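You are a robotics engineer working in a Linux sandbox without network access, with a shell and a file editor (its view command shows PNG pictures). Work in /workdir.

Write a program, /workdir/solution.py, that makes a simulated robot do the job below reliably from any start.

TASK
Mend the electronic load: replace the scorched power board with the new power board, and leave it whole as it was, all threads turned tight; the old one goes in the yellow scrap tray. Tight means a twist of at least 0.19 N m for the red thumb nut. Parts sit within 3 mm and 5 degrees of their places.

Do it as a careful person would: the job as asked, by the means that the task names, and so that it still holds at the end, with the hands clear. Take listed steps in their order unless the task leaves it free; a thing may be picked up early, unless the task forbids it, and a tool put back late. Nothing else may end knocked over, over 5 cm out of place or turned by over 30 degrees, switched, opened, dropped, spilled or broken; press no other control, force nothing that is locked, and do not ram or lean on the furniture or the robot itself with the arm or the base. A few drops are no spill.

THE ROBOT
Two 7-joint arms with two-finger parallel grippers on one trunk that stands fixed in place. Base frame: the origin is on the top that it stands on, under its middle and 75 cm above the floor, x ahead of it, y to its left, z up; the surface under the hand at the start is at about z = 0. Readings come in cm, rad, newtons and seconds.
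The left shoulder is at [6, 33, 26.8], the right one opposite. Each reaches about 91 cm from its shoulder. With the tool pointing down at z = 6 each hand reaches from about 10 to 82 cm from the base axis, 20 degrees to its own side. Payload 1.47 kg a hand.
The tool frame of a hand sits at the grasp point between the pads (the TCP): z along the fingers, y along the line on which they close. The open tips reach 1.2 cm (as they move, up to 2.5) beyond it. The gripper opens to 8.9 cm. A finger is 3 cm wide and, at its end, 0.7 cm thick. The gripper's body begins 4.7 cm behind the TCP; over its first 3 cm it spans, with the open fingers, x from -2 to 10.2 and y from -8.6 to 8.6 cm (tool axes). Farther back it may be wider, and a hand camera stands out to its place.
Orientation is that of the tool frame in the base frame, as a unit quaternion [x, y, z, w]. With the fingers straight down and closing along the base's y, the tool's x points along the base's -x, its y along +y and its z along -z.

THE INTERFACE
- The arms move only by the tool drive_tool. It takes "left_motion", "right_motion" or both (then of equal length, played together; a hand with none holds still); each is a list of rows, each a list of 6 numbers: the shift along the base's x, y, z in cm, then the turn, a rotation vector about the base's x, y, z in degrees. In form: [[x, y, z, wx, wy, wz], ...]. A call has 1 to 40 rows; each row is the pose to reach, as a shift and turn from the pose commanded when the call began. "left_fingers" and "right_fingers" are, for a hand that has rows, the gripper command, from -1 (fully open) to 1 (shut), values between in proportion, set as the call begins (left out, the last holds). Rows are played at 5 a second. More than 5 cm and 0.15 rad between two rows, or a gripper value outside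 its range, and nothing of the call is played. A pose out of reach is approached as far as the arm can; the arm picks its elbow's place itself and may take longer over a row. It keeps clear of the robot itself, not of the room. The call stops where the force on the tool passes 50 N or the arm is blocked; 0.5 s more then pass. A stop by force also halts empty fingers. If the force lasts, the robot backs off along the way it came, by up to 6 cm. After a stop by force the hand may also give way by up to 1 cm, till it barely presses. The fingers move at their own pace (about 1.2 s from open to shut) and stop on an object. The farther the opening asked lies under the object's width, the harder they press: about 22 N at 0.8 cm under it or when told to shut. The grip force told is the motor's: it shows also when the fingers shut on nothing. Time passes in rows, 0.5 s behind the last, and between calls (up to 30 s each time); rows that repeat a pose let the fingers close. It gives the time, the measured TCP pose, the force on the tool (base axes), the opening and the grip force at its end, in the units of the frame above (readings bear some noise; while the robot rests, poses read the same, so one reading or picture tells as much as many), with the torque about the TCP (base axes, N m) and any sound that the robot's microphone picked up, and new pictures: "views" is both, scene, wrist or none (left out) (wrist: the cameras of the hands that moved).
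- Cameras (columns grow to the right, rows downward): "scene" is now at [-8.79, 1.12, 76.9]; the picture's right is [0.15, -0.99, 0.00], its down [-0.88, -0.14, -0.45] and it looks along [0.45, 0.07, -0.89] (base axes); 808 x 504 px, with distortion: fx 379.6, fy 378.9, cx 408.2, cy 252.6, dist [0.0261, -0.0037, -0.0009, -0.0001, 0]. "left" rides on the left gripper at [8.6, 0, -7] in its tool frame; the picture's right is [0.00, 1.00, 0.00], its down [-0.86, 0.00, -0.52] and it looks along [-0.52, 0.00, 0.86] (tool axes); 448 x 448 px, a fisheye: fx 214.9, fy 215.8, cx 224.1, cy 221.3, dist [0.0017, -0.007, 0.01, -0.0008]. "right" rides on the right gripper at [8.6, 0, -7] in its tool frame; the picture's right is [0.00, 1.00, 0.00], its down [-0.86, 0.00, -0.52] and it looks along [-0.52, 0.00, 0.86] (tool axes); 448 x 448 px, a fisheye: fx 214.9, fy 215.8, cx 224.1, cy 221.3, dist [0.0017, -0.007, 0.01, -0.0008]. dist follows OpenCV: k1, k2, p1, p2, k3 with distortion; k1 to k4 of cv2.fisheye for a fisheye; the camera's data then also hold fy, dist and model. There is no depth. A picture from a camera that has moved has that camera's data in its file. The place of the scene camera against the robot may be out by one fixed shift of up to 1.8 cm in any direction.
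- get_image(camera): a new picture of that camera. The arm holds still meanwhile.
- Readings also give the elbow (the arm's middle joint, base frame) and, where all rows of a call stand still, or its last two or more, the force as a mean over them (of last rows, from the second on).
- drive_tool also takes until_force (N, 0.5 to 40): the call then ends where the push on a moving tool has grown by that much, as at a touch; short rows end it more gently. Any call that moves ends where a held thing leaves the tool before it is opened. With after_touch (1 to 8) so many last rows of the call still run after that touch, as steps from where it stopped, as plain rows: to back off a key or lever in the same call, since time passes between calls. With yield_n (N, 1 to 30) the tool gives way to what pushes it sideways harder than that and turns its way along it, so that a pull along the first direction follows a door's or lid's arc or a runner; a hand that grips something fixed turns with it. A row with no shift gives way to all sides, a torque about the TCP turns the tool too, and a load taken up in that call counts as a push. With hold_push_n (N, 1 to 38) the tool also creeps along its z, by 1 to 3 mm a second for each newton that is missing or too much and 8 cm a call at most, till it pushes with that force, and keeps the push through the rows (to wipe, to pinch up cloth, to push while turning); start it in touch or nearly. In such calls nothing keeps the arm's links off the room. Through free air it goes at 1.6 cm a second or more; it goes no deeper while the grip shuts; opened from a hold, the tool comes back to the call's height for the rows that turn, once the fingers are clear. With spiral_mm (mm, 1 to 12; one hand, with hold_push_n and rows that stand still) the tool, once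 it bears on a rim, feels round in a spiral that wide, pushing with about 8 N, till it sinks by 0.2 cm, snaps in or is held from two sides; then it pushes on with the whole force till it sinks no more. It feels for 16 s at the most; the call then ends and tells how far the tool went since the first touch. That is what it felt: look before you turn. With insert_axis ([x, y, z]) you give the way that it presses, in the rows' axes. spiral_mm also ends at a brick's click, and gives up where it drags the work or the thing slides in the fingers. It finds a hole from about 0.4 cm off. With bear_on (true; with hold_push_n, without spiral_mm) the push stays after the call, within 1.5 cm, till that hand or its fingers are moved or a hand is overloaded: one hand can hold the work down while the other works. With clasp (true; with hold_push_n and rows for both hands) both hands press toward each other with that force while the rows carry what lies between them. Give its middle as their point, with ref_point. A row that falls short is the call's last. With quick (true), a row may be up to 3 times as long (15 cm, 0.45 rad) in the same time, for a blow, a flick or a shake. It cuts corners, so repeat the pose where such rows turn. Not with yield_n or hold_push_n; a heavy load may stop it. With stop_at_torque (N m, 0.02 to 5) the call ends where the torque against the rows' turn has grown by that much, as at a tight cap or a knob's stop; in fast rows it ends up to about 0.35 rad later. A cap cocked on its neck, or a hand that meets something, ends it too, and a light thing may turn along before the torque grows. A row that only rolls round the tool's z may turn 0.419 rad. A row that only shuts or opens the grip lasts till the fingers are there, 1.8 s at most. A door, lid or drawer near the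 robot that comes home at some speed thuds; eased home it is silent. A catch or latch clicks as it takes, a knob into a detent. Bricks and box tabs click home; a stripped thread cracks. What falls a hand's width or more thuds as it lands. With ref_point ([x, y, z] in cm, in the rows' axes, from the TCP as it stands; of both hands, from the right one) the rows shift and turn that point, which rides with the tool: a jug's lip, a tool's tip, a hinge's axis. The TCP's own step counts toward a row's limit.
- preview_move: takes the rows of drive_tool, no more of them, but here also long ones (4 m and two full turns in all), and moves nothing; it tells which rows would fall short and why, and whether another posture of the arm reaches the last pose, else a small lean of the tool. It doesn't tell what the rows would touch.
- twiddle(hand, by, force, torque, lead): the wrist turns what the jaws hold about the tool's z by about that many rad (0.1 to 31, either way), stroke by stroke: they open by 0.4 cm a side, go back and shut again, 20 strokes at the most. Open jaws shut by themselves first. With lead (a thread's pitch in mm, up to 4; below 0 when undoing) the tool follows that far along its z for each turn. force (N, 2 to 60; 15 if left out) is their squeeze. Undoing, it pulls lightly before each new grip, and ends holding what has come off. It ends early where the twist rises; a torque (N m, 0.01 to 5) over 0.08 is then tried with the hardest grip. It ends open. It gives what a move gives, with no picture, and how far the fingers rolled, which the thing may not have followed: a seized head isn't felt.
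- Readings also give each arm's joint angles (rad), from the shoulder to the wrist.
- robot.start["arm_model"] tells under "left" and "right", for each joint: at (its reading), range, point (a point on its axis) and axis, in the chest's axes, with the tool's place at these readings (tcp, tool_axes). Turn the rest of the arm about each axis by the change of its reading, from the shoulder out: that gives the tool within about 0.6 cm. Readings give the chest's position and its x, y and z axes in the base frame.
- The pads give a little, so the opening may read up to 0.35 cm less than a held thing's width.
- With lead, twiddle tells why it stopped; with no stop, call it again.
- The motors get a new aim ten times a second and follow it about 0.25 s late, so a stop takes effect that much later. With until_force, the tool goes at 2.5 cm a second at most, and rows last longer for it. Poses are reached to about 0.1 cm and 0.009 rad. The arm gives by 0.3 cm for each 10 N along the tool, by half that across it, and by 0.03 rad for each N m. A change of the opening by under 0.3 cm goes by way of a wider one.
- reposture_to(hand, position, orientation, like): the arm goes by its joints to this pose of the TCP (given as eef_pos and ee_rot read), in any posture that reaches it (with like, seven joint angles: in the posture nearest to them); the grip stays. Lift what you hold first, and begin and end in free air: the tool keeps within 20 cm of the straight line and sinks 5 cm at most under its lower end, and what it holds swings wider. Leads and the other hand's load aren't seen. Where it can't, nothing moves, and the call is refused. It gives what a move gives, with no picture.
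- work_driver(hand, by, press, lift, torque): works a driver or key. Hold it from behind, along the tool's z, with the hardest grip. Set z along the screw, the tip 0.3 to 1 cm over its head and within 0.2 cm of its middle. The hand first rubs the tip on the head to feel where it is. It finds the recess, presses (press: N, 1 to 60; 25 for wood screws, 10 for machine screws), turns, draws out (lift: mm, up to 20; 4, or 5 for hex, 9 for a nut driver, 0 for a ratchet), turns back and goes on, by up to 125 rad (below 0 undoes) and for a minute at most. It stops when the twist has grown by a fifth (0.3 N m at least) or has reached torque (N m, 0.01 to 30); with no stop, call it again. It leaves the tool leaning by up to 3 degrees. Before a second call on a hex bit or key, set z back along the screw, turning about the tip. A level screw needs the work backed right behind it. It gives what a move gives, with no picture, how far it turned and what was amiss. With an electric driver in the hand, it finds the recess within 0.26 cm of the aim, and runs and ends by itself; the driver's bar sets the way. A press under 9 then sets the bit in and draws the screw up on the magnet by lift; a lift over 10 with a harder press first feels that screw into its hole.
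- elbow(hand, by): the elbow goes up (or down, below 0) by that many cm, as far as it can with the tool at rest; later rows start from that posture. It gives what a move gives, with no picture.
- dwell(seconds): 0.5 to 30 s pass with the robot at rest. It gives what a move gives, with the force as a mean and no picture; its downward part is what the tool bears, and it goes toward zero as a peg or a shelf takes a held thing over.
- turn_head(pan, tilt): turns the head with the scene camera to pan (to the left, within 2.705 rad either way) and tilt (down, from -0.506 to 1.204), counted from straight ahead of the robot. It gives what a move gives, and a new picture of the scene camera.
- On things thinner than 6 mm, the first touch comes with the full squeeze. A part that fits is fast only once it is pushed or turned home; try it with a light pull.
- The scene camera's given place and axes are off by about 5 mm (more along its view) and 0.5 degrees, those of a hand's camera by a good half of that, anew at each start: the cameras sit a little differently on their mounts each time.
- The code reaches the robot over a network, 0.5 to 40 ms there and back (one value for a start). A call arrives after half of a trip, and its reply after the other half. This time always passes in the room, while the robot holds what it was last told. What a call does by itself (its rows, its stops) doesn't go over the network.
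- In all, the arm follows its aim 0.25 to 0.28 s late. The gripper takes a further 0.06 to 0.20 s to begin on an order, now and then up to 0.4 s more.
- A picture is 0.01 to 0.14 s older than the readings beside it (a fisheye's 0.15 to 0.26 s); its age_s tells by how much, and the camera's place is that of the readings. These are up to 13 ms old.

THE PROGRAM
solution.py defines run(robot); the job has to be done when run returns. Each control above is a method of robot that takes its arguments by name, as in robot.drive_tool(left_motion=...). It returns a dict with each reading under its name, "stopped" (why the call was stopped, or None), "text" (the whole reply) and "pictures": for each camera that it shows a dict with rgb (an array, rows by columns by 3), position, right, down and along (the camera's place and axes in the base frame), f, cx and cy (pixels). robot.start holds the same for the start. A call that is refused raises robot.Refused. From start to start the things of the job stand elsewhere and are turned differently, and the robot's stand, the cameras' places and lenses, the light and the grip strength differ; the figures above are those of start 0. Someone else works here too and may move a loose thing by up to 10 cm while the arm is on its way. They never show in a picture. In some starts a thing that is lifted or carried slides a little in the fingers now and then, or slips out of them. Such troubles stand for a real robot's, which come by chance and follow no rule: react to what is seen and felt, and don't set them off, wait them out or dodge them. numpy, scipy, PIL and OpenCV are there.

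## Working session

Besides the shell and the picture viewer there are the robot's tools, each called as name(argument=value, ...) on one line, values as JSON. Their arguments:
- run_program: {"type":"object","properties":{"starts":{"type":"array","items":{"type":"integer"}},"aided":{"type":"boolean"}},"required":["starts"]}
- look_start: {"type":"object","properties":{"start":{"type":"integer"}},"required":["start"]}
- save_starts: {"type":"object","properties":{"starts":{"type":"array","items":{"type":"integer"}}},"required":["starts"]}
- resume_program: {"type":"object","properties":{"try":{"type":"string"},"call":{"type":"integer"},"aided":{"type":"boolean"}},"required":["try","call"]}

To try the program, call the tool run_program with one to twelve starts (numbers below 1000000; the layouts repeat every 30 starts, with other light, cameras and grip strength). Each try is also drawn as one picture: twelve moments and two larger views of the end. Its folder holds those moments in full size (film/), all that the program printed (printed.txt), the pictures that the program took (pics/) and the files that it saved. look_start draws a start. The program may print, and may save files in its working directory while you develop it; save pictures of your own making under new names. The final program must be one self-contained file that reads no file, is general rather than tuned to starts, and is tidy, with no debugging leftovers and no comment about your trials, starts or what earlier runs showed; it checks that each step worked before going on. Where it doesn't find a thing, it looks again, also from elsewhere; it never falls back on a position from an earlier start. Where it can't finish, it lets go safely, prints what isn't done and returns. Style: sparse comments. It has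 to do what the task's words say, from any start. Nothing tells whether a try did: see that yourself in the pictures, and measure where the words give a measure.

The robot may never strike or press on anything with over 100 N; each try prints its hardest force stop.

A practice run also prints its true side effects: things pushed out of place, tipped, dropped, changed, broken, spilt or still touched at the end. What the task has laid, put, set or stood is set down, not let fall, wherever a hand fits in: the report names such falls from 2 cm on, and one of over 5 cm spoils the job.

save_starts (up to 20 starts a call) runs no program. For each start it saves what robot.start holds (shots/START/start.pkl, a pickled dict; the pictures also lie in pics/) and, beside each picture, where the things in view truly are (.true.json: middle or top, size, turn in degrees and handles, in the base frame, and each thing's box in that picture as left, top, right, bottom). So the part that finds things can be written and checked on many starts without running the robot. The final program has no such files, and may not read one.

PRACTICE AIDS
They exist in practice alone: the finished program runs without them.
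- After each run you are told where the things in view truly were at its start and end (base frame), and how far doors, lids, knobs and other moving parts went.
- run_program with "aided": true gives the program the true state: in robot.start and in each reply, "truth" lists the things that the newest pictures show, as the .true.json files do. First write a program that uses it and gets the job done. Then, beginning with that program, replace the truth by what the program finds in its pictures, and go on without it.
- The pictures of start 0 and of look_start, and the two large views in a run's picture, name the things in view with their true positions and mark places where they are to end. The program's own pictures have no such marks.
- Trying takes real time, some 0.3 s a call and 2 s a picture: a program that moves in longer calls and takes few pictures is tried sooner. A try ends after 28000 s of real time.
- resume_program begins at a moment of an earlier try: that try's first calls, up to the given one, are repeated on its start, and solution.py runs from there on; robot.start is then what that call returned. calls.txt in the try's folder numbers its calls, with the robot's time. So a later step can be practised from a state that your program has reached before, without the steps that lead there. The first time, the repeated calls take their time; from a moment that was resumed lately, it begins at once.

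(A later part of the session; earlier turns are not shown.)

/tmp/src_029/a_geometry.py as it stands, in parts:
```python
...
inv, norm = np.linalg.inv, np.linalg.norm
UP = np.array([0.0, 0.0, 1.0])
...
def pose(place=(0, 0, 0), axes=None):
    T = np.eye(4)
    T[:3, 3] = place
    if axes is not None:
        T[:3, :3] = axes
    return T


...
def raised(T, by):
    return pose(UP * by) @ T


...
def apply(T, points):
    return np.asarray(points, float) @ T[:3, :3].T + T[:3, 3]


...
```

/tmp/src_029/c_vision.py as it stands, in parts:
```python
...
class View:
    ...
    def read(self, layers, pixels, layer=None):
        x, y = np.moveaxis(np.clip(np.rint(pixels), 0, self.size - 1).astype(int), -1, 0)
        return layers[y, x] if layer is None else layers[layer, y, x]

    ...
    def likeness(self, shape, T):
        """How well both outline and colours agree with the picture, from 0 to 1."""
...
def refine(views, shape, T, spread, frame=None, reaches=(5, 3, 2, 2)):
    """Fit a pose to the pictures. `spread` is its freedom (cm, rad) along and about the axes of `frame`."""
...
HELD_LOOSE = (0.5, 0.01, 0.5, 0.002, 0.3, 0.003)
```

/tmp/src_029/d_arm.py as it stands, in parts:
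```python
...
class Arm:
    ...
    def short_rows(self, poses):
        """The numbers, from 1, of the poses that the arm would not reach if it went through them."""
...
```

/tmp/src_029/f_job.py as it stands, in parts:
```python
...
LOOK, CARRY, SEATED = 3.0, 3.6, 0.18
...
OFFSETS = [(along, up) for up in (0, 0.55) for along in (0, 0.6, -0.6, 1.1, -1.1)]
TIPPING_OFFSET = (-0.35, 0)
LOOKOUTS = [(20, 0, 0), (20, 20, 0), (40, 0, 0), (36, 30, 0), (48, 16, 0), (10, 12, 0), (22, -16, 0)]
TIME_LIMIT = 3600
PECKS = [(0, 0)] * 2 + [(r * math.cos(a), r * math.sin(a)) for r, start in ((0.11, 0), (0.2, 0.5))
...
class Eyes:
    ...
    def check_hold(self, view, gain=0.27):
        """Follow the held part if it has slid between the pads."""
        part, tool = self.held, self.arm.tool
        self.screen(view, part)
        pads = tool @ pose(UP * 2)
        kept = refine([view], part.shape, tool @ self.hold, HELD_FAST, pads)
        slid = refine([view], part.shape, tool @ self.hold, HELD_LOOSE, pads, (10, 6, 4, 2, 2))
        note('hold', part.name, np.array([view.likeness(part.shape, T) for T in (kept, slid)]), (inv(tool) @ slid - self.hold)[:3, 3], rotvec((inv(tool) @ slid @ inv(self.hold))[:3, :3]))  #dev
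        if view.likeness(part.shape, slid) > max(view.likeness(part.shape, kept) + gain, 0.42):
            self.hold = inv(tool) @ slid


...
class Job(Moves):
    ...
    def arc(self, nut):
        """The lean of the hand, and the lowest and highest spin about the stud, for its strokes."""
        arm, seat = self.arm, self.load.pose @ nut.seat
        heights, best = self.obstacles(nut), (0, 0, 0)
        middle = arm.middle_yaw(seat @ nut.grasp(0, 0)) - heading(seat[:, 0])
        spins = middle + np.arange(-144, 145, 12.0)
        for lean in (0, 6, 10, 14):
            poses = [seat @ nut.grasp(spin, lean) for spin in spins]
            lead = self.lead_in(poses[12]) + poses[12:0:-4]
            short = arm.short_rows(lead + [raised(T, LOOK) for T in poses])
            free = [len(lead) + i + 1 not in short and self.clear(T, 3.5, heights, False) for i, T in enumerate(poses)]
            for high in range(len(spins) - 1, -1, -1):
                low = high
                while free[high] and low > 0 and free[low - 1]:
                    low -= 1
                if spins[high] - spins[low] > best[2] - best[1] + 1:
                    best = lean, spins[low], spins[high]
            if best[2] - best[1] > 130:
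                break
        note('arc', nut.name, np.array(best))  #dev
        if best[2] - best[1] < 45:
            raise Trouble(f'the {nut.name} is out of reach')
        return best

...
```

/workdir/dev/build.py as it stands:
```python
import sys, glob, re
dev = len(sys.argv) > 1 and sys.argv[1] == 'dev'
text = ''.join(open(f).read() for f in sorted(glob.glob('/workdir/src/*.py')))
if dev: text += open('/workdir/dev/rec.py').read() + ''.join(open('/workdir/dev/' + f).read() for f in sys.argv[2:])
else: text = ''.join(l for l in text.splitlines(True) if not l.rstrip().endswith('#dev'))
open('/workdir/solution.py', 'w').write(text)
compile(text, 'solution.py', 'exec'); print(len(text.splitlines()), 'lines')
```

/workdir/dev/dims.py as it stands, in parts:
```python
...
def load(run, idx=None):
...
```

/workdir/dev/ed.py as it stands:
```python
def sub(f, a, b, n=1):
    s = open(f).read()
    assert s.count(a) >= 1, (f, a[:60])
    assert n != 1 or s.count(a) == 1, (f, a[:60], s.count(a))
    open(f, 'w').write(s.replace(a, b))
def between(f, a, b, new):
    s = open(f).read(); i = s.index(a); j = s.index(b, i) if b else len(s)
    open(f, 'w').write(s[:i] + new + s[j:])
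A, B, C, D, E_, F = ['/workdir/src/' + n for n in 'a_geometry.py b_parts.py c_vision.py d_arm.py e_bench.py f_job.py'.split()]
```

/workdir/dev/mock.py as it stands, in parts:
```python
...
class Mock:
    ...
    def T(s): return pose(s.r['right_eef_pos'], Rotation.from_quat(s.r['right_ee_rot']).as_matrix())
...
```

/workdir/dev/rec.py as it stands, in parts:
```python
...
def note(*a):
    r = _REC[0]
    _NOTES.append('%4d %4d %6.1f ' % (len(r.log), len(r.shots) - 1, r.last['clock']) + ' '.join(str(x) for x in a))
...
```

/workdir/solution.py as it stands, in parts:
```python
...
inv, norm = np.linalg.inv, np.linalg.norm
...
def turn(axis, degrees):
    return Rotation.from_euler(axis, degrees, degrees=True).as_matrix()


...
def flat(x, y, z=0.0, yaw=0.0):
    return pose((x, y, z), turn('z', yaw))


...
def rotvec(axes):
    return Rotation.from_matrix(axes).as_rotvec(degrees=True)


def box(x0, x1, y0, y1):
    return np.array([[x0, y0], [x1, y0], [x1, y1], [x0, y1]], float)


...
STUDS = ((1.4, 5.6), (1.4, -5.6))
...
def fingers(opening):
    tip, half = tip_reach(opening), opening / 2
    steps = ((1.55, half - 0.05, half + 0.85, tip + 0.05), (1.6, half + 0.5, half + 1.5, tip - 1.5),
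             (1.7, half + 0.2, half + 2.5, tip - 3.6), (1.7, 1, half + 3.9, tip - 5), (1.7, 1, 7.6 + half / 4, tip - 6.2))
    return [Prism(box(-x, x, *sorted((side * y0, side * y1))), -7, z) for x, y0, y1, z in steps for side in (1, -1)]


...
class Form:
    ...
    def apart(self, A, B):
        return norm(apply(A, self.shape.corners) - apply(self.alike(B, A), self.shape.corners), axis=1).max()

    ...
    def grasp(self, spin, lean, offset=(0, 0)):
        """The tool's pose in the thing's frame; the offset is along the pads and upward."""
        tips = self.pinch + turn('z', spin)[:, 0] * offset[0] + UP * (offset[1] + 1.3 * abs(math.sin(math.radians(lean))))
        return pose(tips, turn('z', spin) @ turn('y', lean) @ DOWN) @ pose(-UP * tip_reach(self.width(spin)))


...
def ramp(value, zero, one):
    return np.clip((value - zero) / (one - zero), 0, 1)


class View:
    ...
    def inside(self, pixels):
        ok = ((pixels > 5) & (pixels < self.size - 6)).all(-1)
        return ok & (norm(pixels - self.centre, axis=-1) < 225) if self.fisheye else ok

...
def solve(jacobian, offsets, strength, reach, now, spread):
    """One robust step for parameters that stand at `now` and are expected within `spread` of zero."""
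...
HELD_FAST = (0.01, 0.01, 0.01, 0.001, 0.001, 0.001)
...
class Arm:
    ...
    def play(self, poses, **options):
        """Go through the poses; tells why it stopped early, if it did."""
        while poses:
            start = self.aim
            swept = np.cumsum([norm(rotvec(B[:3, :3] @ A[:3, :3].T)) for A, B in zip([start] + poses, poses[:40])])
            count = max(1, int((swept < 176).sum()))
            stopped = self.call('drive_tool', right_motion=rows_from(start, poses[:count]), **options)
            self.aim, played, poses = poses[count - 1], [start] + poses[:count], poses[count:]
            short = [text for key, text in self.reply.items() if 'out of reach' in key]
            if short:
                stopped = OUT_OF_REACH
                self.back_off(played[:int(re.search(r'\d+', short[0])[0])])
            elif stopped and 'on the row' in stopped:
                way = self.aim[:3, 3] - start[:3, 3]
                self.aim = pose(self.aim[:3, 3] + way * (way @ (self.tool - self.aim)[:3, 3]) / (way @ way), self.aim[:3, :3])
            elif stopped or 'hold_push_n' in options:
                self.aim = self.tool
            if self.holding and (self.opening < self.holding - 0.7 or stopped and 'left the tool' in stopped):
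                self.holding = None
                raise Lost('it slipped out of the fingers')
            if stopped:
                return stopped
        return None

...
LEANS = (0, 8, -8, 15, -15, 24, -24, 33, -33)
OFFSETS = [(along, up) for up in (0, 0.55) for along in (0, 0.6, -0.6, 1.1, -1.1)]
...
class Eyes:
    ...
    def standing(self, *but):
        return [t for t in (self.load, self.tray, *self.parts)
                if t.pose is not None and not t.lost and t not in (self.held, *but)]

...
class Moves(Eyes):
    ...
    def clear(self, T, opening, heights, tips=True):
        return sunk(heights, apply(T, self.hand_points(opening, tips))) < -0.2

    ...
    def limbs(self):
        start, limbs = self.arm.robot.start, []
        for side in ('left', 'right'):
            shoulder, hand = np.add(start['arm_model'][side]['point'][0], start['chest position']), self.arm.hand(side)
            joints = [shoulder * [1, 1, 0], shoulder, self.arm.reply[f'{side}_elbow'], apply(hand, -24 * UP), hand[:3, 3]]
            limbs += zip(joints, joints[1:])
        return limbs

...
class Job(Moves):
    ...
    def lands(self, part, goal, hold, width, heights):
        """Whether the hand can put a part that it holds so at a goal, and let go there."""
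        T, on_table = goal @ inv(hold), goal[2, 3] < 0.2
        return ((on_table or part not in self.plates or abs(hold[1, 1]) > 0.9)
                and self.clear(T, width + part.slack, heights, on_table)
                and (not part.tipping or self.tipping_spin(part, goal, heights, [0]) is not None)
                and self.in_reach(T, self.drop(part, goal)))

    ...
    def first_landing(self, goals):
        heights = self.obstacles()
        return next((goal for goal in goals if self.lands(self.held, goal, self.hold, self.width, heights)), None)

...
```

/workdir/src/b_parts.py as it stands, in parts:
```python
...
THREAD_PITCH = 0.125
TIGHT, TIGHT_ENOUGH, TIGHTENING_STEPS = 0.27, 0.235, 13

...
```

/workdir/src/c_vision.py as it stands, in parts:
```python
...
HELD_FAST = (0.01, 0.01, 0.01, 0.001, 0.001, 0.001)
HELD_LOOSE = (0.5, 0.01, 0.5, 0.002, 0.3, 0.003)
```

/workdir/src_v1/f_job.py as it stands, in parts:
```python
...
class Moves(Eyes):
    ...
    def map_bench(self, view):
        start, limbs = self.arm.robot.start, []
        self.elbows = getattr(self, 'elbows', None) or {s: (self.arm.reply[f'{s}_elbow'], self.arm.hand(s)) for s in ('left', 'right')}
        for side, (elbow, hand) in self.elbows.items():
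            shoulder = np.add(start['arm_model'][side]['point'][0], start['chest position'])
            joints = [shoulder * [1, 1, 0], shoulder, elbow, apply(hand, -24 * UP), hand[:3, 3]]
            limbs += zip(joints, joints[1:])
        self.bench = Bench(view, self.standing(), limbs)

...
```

```bash
cd /workdir; cat > /tmp/e.py <<'EOF'
exec(open('dev/ed.py').read())
s = open(F).read()
a = s.index("        slid = refine([view], part.shape, tool @ self.hold, HELD_LOOSE")
b = s.index("        note('hold'")
s = s[:a] + """        fits = [refine([view], part.shape, tool @ pose(by) @ self.hold, HELD_LEVEL, pads, (6, 4, 2, 2)) for by in SLIDES]
        fits.append(refine([view], part.shape, tool @ self.hold, HELD_LOOSE, pads, (10, 6, 4, 2, 2)))
        slid = max(fits, key=lambda T: view.likeness(part.shape, T))
        if not part.round and norm(apply(slid, part.shape.middle) - apply(kept, part.shape.middle)) > 0.3:
            gain = min(gain, 0.16)
""" + s[b:]
open(F, 'w').write(s)
sub(C, "HELD_LOOSE = (", "HELD_LEVEL = (0.3, 0.01, 0.3, 0.002, 0.08, 0.003)\nHELD_LOOSE = (")
sub(F, "TIPPING_OFFSET = (-0.35, 0)\n", "TIPPING_OFFSET = (-0.35, 0)\nSLIDES = [(0, 0, 0), (0, 0, 0.35), (0, 0, 0.7), (0.35, 0, 0.2), (-0.35, 0, 0.2)]\n")
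sub(F, """        spins = middle + np.arange(-144, 145, 12.0)
""", """        spins = middle + np.arange(-144, 145, 12.0)
        spare = pose(UP * LOOK + (seat[:3, 3] - arm.shoulder) * [0.016, 0.016, 0])
""")
sub(F, "short = arm.short_rows(lead + [raised(T, LOOK) for T in poses])", "short = arm.short_rows(lead + [spare @ T for T in poses])")
sub(B, "0.27, 0.235, 13", "0.27, 0.215, 13")
EOF
python3 /tmp/e.py; grep -n "def check_hold" -A16 src/f_job.py | cut -c1-150; python3 dev/build.py dev; timeout 500 python3 dev/mock.py 016_start47 2>&1 | tail -2; awk 'length>125 && !/#dev/ {print FILENAME": "FNR": "length}' src/*.py; grep -h "arc left" runs/02[89]*/notes.txt | cut -c18- | awk '{print $5}' | sort | uniq -c
```

```text
140:    def check_hold(self, view, gain=0.27):
141-        """Follow the held part if it has slid between the pads."""
142-        part, tool = self.held, self.arm.tool
143-        self.screen(view, part)
144-        pads = tool @ pose(UP * 2)
145-        kept = refine([view], part.shape, tool @ self.hold, HELD_FAST, pads)
146-        fits = [refine([view], part.shape, tool @ pose(by) @ self.hold, HELD_LEVEL, pads, (6, 4, 2, 2)) for by in SLIDES]
147-        fits.append(refine([view], part.shape, tool @ self.hold, HELD_LOOSE, pads, (10, 6, 4, 2, 2)))
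148-        slid = max(fits, key=lambda T: view.likeness(part.shape, T))
149-        if not part.round and norm(apply(slid, part.shape.middle) - apply(kept, part.shape.middle)) > 0.3:
150-            gain = min(gain, 0.16)
151-        note('hold', part.name, np.array([view.likeness(part.shape, T) for T in (kept, slid)]), (inv(tool) @ slid - self.hold)[:3, 3], rotvec((inv
152-        if view.likeness(part.shape, slid) > max(view.likeness(part.shape, kept) + gain, 0.42):
153-            self.hold = inv(tool) @ slid
154-
155-
156-class Moves(Eyes):
1792 lines
The load is mended.
016_start47 clock 745 calls 494 cpu 4
src/b_parts.py: 141: 126
src/c_vision.py: 99: 126
src/c_vision.py: 212: 127
src/d_arm.py: 118: 126
src/f_job.py: 495: 131
src/f_job.py: 536: 128
src/f_job.py: 557: 127
src/f_job.py: 627: 132
src/f_job.py: 640: 130
src/f_job.py: 739: 128
src/f_job.py: 788: 129
     48 0.
      2 10.
      2 14.
      1 6.
```

```bash
cd /workdir; awk 'length>120 && !/#dev/ {print FILENAME":"FNR": "$0}' src/*.py
```

```text
src/b_parts.py:51:              (1.7, half + 0.2, half + 2.5, tip - 3.6), (1.7, 1, half + 3.9, tip - 5), (1.7, 1, 7.6 + half / 4, tip - 6.2))
src/b_parts.py:97:         tips = self.pinch + turn('z', spin)[:, 0] * offset[0] + UP * (offset[1] + 1.3 * abs(math.sin(math.radians(lean))))
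src/b_parts.py:141:     return [Part(f'{side} {name}', forms, sure, (x, y, z), STUD_TOP, slack) for side, (x, y) in zip(('left', 'right'), STUDS)]
src/c_vision.py:45:         grain = cv2.medianBlur(np.uint8(255 * ramp(abs(light - cv2.GaussianBlur(light, (0, 0), 3)), 0.03, 0.14)), 11) / 255
src/c_vision.py:99:         """For the outline in sight: its points, their pixels, outward normals, and the nearest edges' offset and strength."""
src/c_vision.py:212:         step = np.linalg.solve(jacobian.T @ (jacobian * w[:, None]) + np.diag(prior), jacobian.T @ (w * offsets) - prior * now)
src/d_arm.py:83:         count = math.ceil(max(norm(B[:3, 3] - A[:3, 3]) / step, math.hypot(yaw1 - yaw0, norm(lean1 - lean0)) / degrees, 1))
src/d_arm.py:118:                 self.aim = pose(self.aim[:3, 3] + way * (way @ (self.tool - self.aim)[:3, 3]) / (way @ way), self.aim[:3, :3])
src/e_bench.py:51:         pale = np.uint8((view.read(view.pale, pixels) > 0.5) & view.inside(pixels) & (view.read(known | robot, pixels) == 0))
src/e_bench.py:52:         count, labels, stats, _ = cv2.connectedComponentsWithStats(cv2.morphologyEx(pale, cv2.MORPH_OPEN, np.ones((3, 3))))
src/f_job.py:46:         on = [p.moved(part.seat[:3, 3]) for part in self.parts[2:] if part.seated for p in part.shape.prisms if p.facing > 0]
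src/f_job.py:146:         fits = [refine([view], part.shape, tool @ pose(by) @ self.hold, HELD_LEVEL, pads, (6, 4, 2, 2)) for by in SLIDES]
src/f_job.py:311:             joints = [shoulder * [1, 1, 0], shoulder, self.arm.reply[f'{side}_elbow'], apply(hand, -24 * UP), hand[:3, 3]]
src/f_job.py:372:         """A spin, lean and offset at which the hand can take the part; if there is one, such as serves at a goal too."""
src/f_job.py:493:         touches = (top.grasp(spin, lean, offset) for lean in LEANS for offset in OFFSETS[:5] for spin in range(0, -360, -30))
src/f_job.py:495:             if all(self.clear(pose(way * t) @ T, 0, heights) for t in (0, 0.5, 1)) and all(map(self.in_reach, (T, pose(way) @ T))):
src/f_job.py:536:             rows.append(pose(target[:3, 3] + UP * height + start * [1, 1, 0] * max(0, 1 - len(rows)) / 2, self.arm.aim[:3, :3]))
src/f_job.py:557:         ease = np.min([right - 18, 69 - right, left - 17, mast - 11, grid[:, 0] - 4, self.load.pose[0, 3] + 8 - grid[:, 0]], 0)
src/f_job.py:575:             if len(tried) < 15 and all(part.apart(T, U) > 4 for U in tried) and self.lands(part, T, hold, width, heights):
src/f_job.py:621:         return [self.tray.pose @ flat(0, 0, TRAY_FLOOR, a + b) @ pose((0.7, 0, 0)) for b in (0, 12, -12) for a in (0, 180)]
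src/f_job.py:627:             goal = self.first_landing(sorted(goals(), key=lambda T: norm(rotvec(T[:3, :3] @ (self.arm.aim @ self.hold)[:3, :3].T))))
src/f_job.py:640:         return part in self.standing() and (abs(apply(inv(self.tray.pose) @ part.pose, part.shape.corners)) < [6.3, 4.8, 4]).all()
src/f_job.py:739:         return [flat(*centre[:2], climb * t, degrees * t) @ flat(*-centre[:2]) @ start for t in np.arange(1, count + 1) / count]
src/f_job.py:788:             if nut.apart(self.hold, inv(nut.grasp(0, lean))) > 0.4 or norm(rotvec((self.hold @ nut.grasp(0, lean))[:3, :3])) > 5:
```

```bash
cd /workdir; cat > /tmp/e.py <<'EOF'
exec(open('dev/ed.py').read())
sub(B, """    steps = ((1.55, half - 0.05, half + 0.85, tip + 0.05), (1.6, half + 0.5, half + 1.5, tip - 1.5),
             (1.7, half + 0.2, half + 2.5, tip - 3.6), (1.7, 1, half + 3.9, tip - 5), (1.7, 1, 7.6 + half / 4, tip - 6.2))""",
"""    steps = ((1.55, half - 0.05, half + 0.85, tip + 0.05), (1.6, half + 0.5, half + 1.5, tip - 1.5),
             (1.7, half + 0.2, half + 2.5, tip - 3.6), (1.7, 1, half + 3.9, tip - 5),
             (1.7, 1, 7.6 + half / 4, tip - 6.2))""")
sub(B, """        tips = self.pinch + turn('z', spin)[:, 0] * offset[0] + UP * (offset[1] + 1.3 * abs(math.sin(math.radians(lean))))
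""", """        rise = offset[1] + 1.3 * abs(math.sin(math.radians(lean)))
        tips = self.pinch + turn('z', spin)[:, 0] * offset[0] + UP * rise
""")
sub(B, """STUD_TOP, slack) for side, (x, y) in zip(('left', 'right'), STUDS)]""", """STUD_TOP, slack)
            for side, (x, y) in zip(('left', 'right'), STUDS)]""")
sub(C, """        grain = cv2.medianBlur(np.uint8(255 * ramp(abs(light - cv2.GaussianBlur(light, (0, 0), 3)), 0.03, 0.14)), 11) / 255
""", """        detail = ramp(abs(light - cv2.GaussianBlur(light, (0, 0), 3)), 0.03, 0.14)
        grain = cv2.medianBlur(np.uint8(255 * detail), 11) / 255
""")
sub(C, "For the outline in sight: its points, their pixels, outward normals, and the nearest edges' offset and strength.", "The outline in sight: points, pixels, outward normals, and the nearest edges' offsets and strengths.")
sub(C, """        step = np.linalg.solve(jacobian.T @ (jacobian * w[:, None]) + np.diag(prior), jacobian.T @ (w * offsets) - prior * now)
""", """        weighted = jacobian.T * w
        step = np.linalg.solve(weighted @ jacobian + np.diag(prior), weighted @ offsets - prior * now)
""")
sub(D, """        count = math.ceil(max(norm(B[:3, 3] - A[:3, 3]) / step, math.hypot(yaw1 - yaw0, norm(lean1 - lean0)) / degrees, 1))
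""", """        angle = math.hypot(yaw1 - yaw0, norm(lean1 - lean0))
        count = math.ceil(max(norm(B[:3, 3] - A[:3, 3]) / step, angle / degrees, 1))
""")
sub(D, """                self.aim = pose(self.aim[:3, 3] + way * (way @ (self.tool - self.aim)[:3, 3]) / (way @ way), self.aim[:3, :3])
""", """                self.aim = pose(way * (way @ (self.tool - self.aim)[:3, 3]) / (way @ way)) @ self.aim
""")
sub(E_, """        pale = np.uint8((view.read(view.pale, pixels) > 0.5) & view.inside(pixels) & (view.read(known | robot, pixels) == 0))
        count, labels, stats, _ = cv2.connectedComponentsWithStats(cv2.morphologyEx(pale, cv2.MORPH_OPEN, np.ones((3, 3))))
""", """        pale = (view.read(view.pale, pixels) > 0.5) & view.inside(pixels) & (view.read(known | robot, pixels) == 0)
        pale = cv2.morphologyEx(np.uint8(pale), cv2.MORPH_OPEN, np.ones((3, 3)))
        count, labels, stats, _ = cv2.connectedComponentsWithStats(pale)
""")
sub(F, """ for part in self.parts[2:] if part.seated for p in part.shape.prisms if p.facing > 0]""", """ for part in self.parts[2:] if part.seated
              for p in part.shape.prisms if p.facing > 0]""")
sub(F, """        pads = tool @ pose(UP * 2)
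        kept = refine([view], part.shape, tool @ self.hold, HELD_FAST, pads)
        fits = [refine([view], part.shape, tool @ pose(by) @ self.hold, HELD_LEVEL, pads, (6, 4, 2, 2)) for by in SLIDES]
        fits.append(refine([view], part.shape, tool @ self.hold, HELD_LOOSE, pads, (10, 6, 4, 2, 2)))
        slid = max(fits, key=lambda T: view.likeness(part.shape, T))
        if not part.round and norm(apply(slid, part.shape.middle) - apply(kept, part.shape.middle)) > 0.3:
""", """        shape, pads = part.shape, tool @ pose(UP * 2)
        kept = refine([view], shape, tool @ self.hold, HELD_FAST, pads)
        fits = [refine([view], shape, tool @ pose(by) @ self.hold, HELD_LEVEL, pads, (6, 4, 2, 2)) for by in SLIDES]
        fits.append(refine([view], shape, tool @ self.hold, HELD_LOOSE, pads, (10, 6, 4, 2, 2)))
        slid = max(fits, key=lambda T: view.likeness(shape, T))
        if not part.round and norm(apply(slid, shape.middle) - apply(kept, shape.middle)) > 0.3:
""")
sub(F, "        if view.likeness(part.shape, slid) > max(view.likeness(part.shape, kept) + gain, 0.42):", "        if view.likeness(shape, slid) > max(view.likeness(shape, kept) + gain, 0.42):")
sub(F, """            shoulder, hand = np.add(start['arm_model'][side]['point'][0], start['chest position']), self.arm.hand(side)
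            joints = [shoulder * [1, 1, 0], shoulder, self.arm.reply[f'{side}_elbow'], apply(hand, -24 * UP), hand[:3, 3]]
""", """            shoulder = np.add(start['arm_model'][side]['point'][0], start['chest position'])
            elbow, hand = self.arm.reply[f'{side}_elbow'], self.arm.hand(side)
            joints = [shoulder * [1, 1, 0], shoulder, elbow, apply(hand, -24 * UP), hand[:3, 3]]
""")
sub(F, "A spin, lean and offset at which the hand can take the part; if there is one, such as serves at a goal too.", "A spin, lean and offset at which the hand can take the part, if possible one that serves at a goal too.")
sub(F, """for lean in LEANS for offset in OFFSETS[:5] for spin in range(0, -360, -30))""", """for lean in LEANS for offset in OFFSETS[:5]
                   for spin in range(0, -360, -30))""")
sub(F, """            if all(self.clear(pose(way * t) @ T, 0, heights) for t in (0, 0.5, 1)) and all(map(self.in_reach, (T, pose(way) @ T))):""",
"""            path = [pose(way * t) @ T for t in (0, 0.5, 1)]
            if all(self.clear(U, 0, heights) for U in path) and all(map(self.in_reach, path[::2])):""")
sub(F, """            rows.append(pose(target[:3, 3] + UP * height + start * [1, 1, 0] * max(0, 1 - len(rows)) / 2, self.arm.aim[:3, :3]))
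""", """            aside = 0 if rows else start * [0.5, 0.5, 0]
            rows.append(pose(target[:3, 3] + UP * height + aside, self.arm.aim[:3, :3]))
""")
sub(F, """        ease = np.min([right - 18, 69 - right, left - 17, mast - 11, grid[:, 0] - 4, self.load.pose[0, 3] + 8 - grid[:, 0]], 0)
""", """        ahead = grid[:, 0]
        ease = np.min([right - 18, 69 - right, left - 17, mast - 11, ahead - 4, self.load.pose[0, 3] + 8 - ahead], 0)
""")
sub(F, """            if len(tried) < 15 and all(part.apart(T, U) > 4 for U in tried) and self.lands(part, T, hold, width, heights):
""", """            fresh = len(tried) < 15 and all(part.apart(T, U) > 4 for U in tried)
            if fresh and self.lands(part, T, hold, width, heights):
""")
sub(F, """@ pose((0.7, 0, 0)) for b in (0, 12, -12) for a in (0, 180)]""", """@ pose((0.7, 0, 0))
                for b in (0, 12, -12) for a in (0, 180)]""")
sub(F, """            goal = self.first_landing(sorted(goals(), key=lambda T: norm(rotvec(T[:3, :3] @ (self.arm.aim @ self.hold)[:3, :3].T))))
""", """            now = self.arm.aim @ self.hold
            goal = self.first_landing(sorted(goals(), key=lambda T: turned(T, now)))
""")
sub(F, """        return part in self.standing() and (abs(apply(inv(self.tray.pose) @ part.pose, part.shape.corners)) < [6.3, 4.8, 4]).all()
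""", """        corners = apply(inv(self.tray.pose) @ part.pose, part.shape.corners)
        return part in self.standing() and (abs(corners) < [6.3, 4.8, 4]).all()
""")
sub(F, """@ flat(*-centre[:2]) @ start for t in np.arange(1, count + 1) / count]""", """@ flat(*-centre[:2]) @ start
                for t in np.arange(1, count + 1) / count]""")
sub(F, """            if nut.apart(self.hold, inv(nut.grasp(0, lean))) > 0.4 or norm(rotvec((self.hold @ nut.grasp(0, lean))[:3, :3])) > 5:
""", """            square = inv(nut.grasp(0, lean))
            if nut.apart(self.hold, square) > 0.4 or turned(self.hold, square) > 5:
""")
sub(A, """def box(x0""", """def turned(A, B):
    return norm(rotvec(A[:3, :3] @ B[:3, :3].T))


def box(x0""")
sub(D, "[norm(rotvec(B[:3, :3] @ A[:3, :3].T)) for A, B in zip([start] + poses, poses[:40])]", "[turned(A, B) for A, B in zip([start] + poses, poses[:40])]")
EOF
python3 /tmp/e.py; awk 'length>120 && !/#dev/ {print FILENAME":"FNR": "$0}' src/*.py; python3 dev/build.py; python3 -m pyflakes solution.py 2>&1 | head; for w in $(grep -oP '^(def|class) \K\w+|^    def \K\w+' solution.py | sort -u) $(grep -oP '\b[A-Z][A-Z_]{2,}\b' solution.py | sort -u); do n=$(grep -ow "$w" solution.py | wc -l); [ $n -lt 2 ] && echo unused $w; done; python3 dev/build.py dev; timeout 250 python3 dev/mock.py 016_start47 2>&1 | tail -2;  timeout 250 python3 dev/mock.py 015_start31 fall 2>&1 | tail -4
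```

```text
1723 lines
python3.13: No module named pyflakes
unused __getattr__
unused run
unused CC_STAT_AREA
unused INTER_CUBIC
unused MORPH_CLOSE
unused MORPH_ELLIPSE
1815 lines
The load is mended.
016_start47 clock 745 calls 494 cpu 4
left spacer: it slipped out of the fingers
heat sink: it slipped out of the fingers
The load is mended.
015_start31 clock 975 calls 676 cpu 6
```

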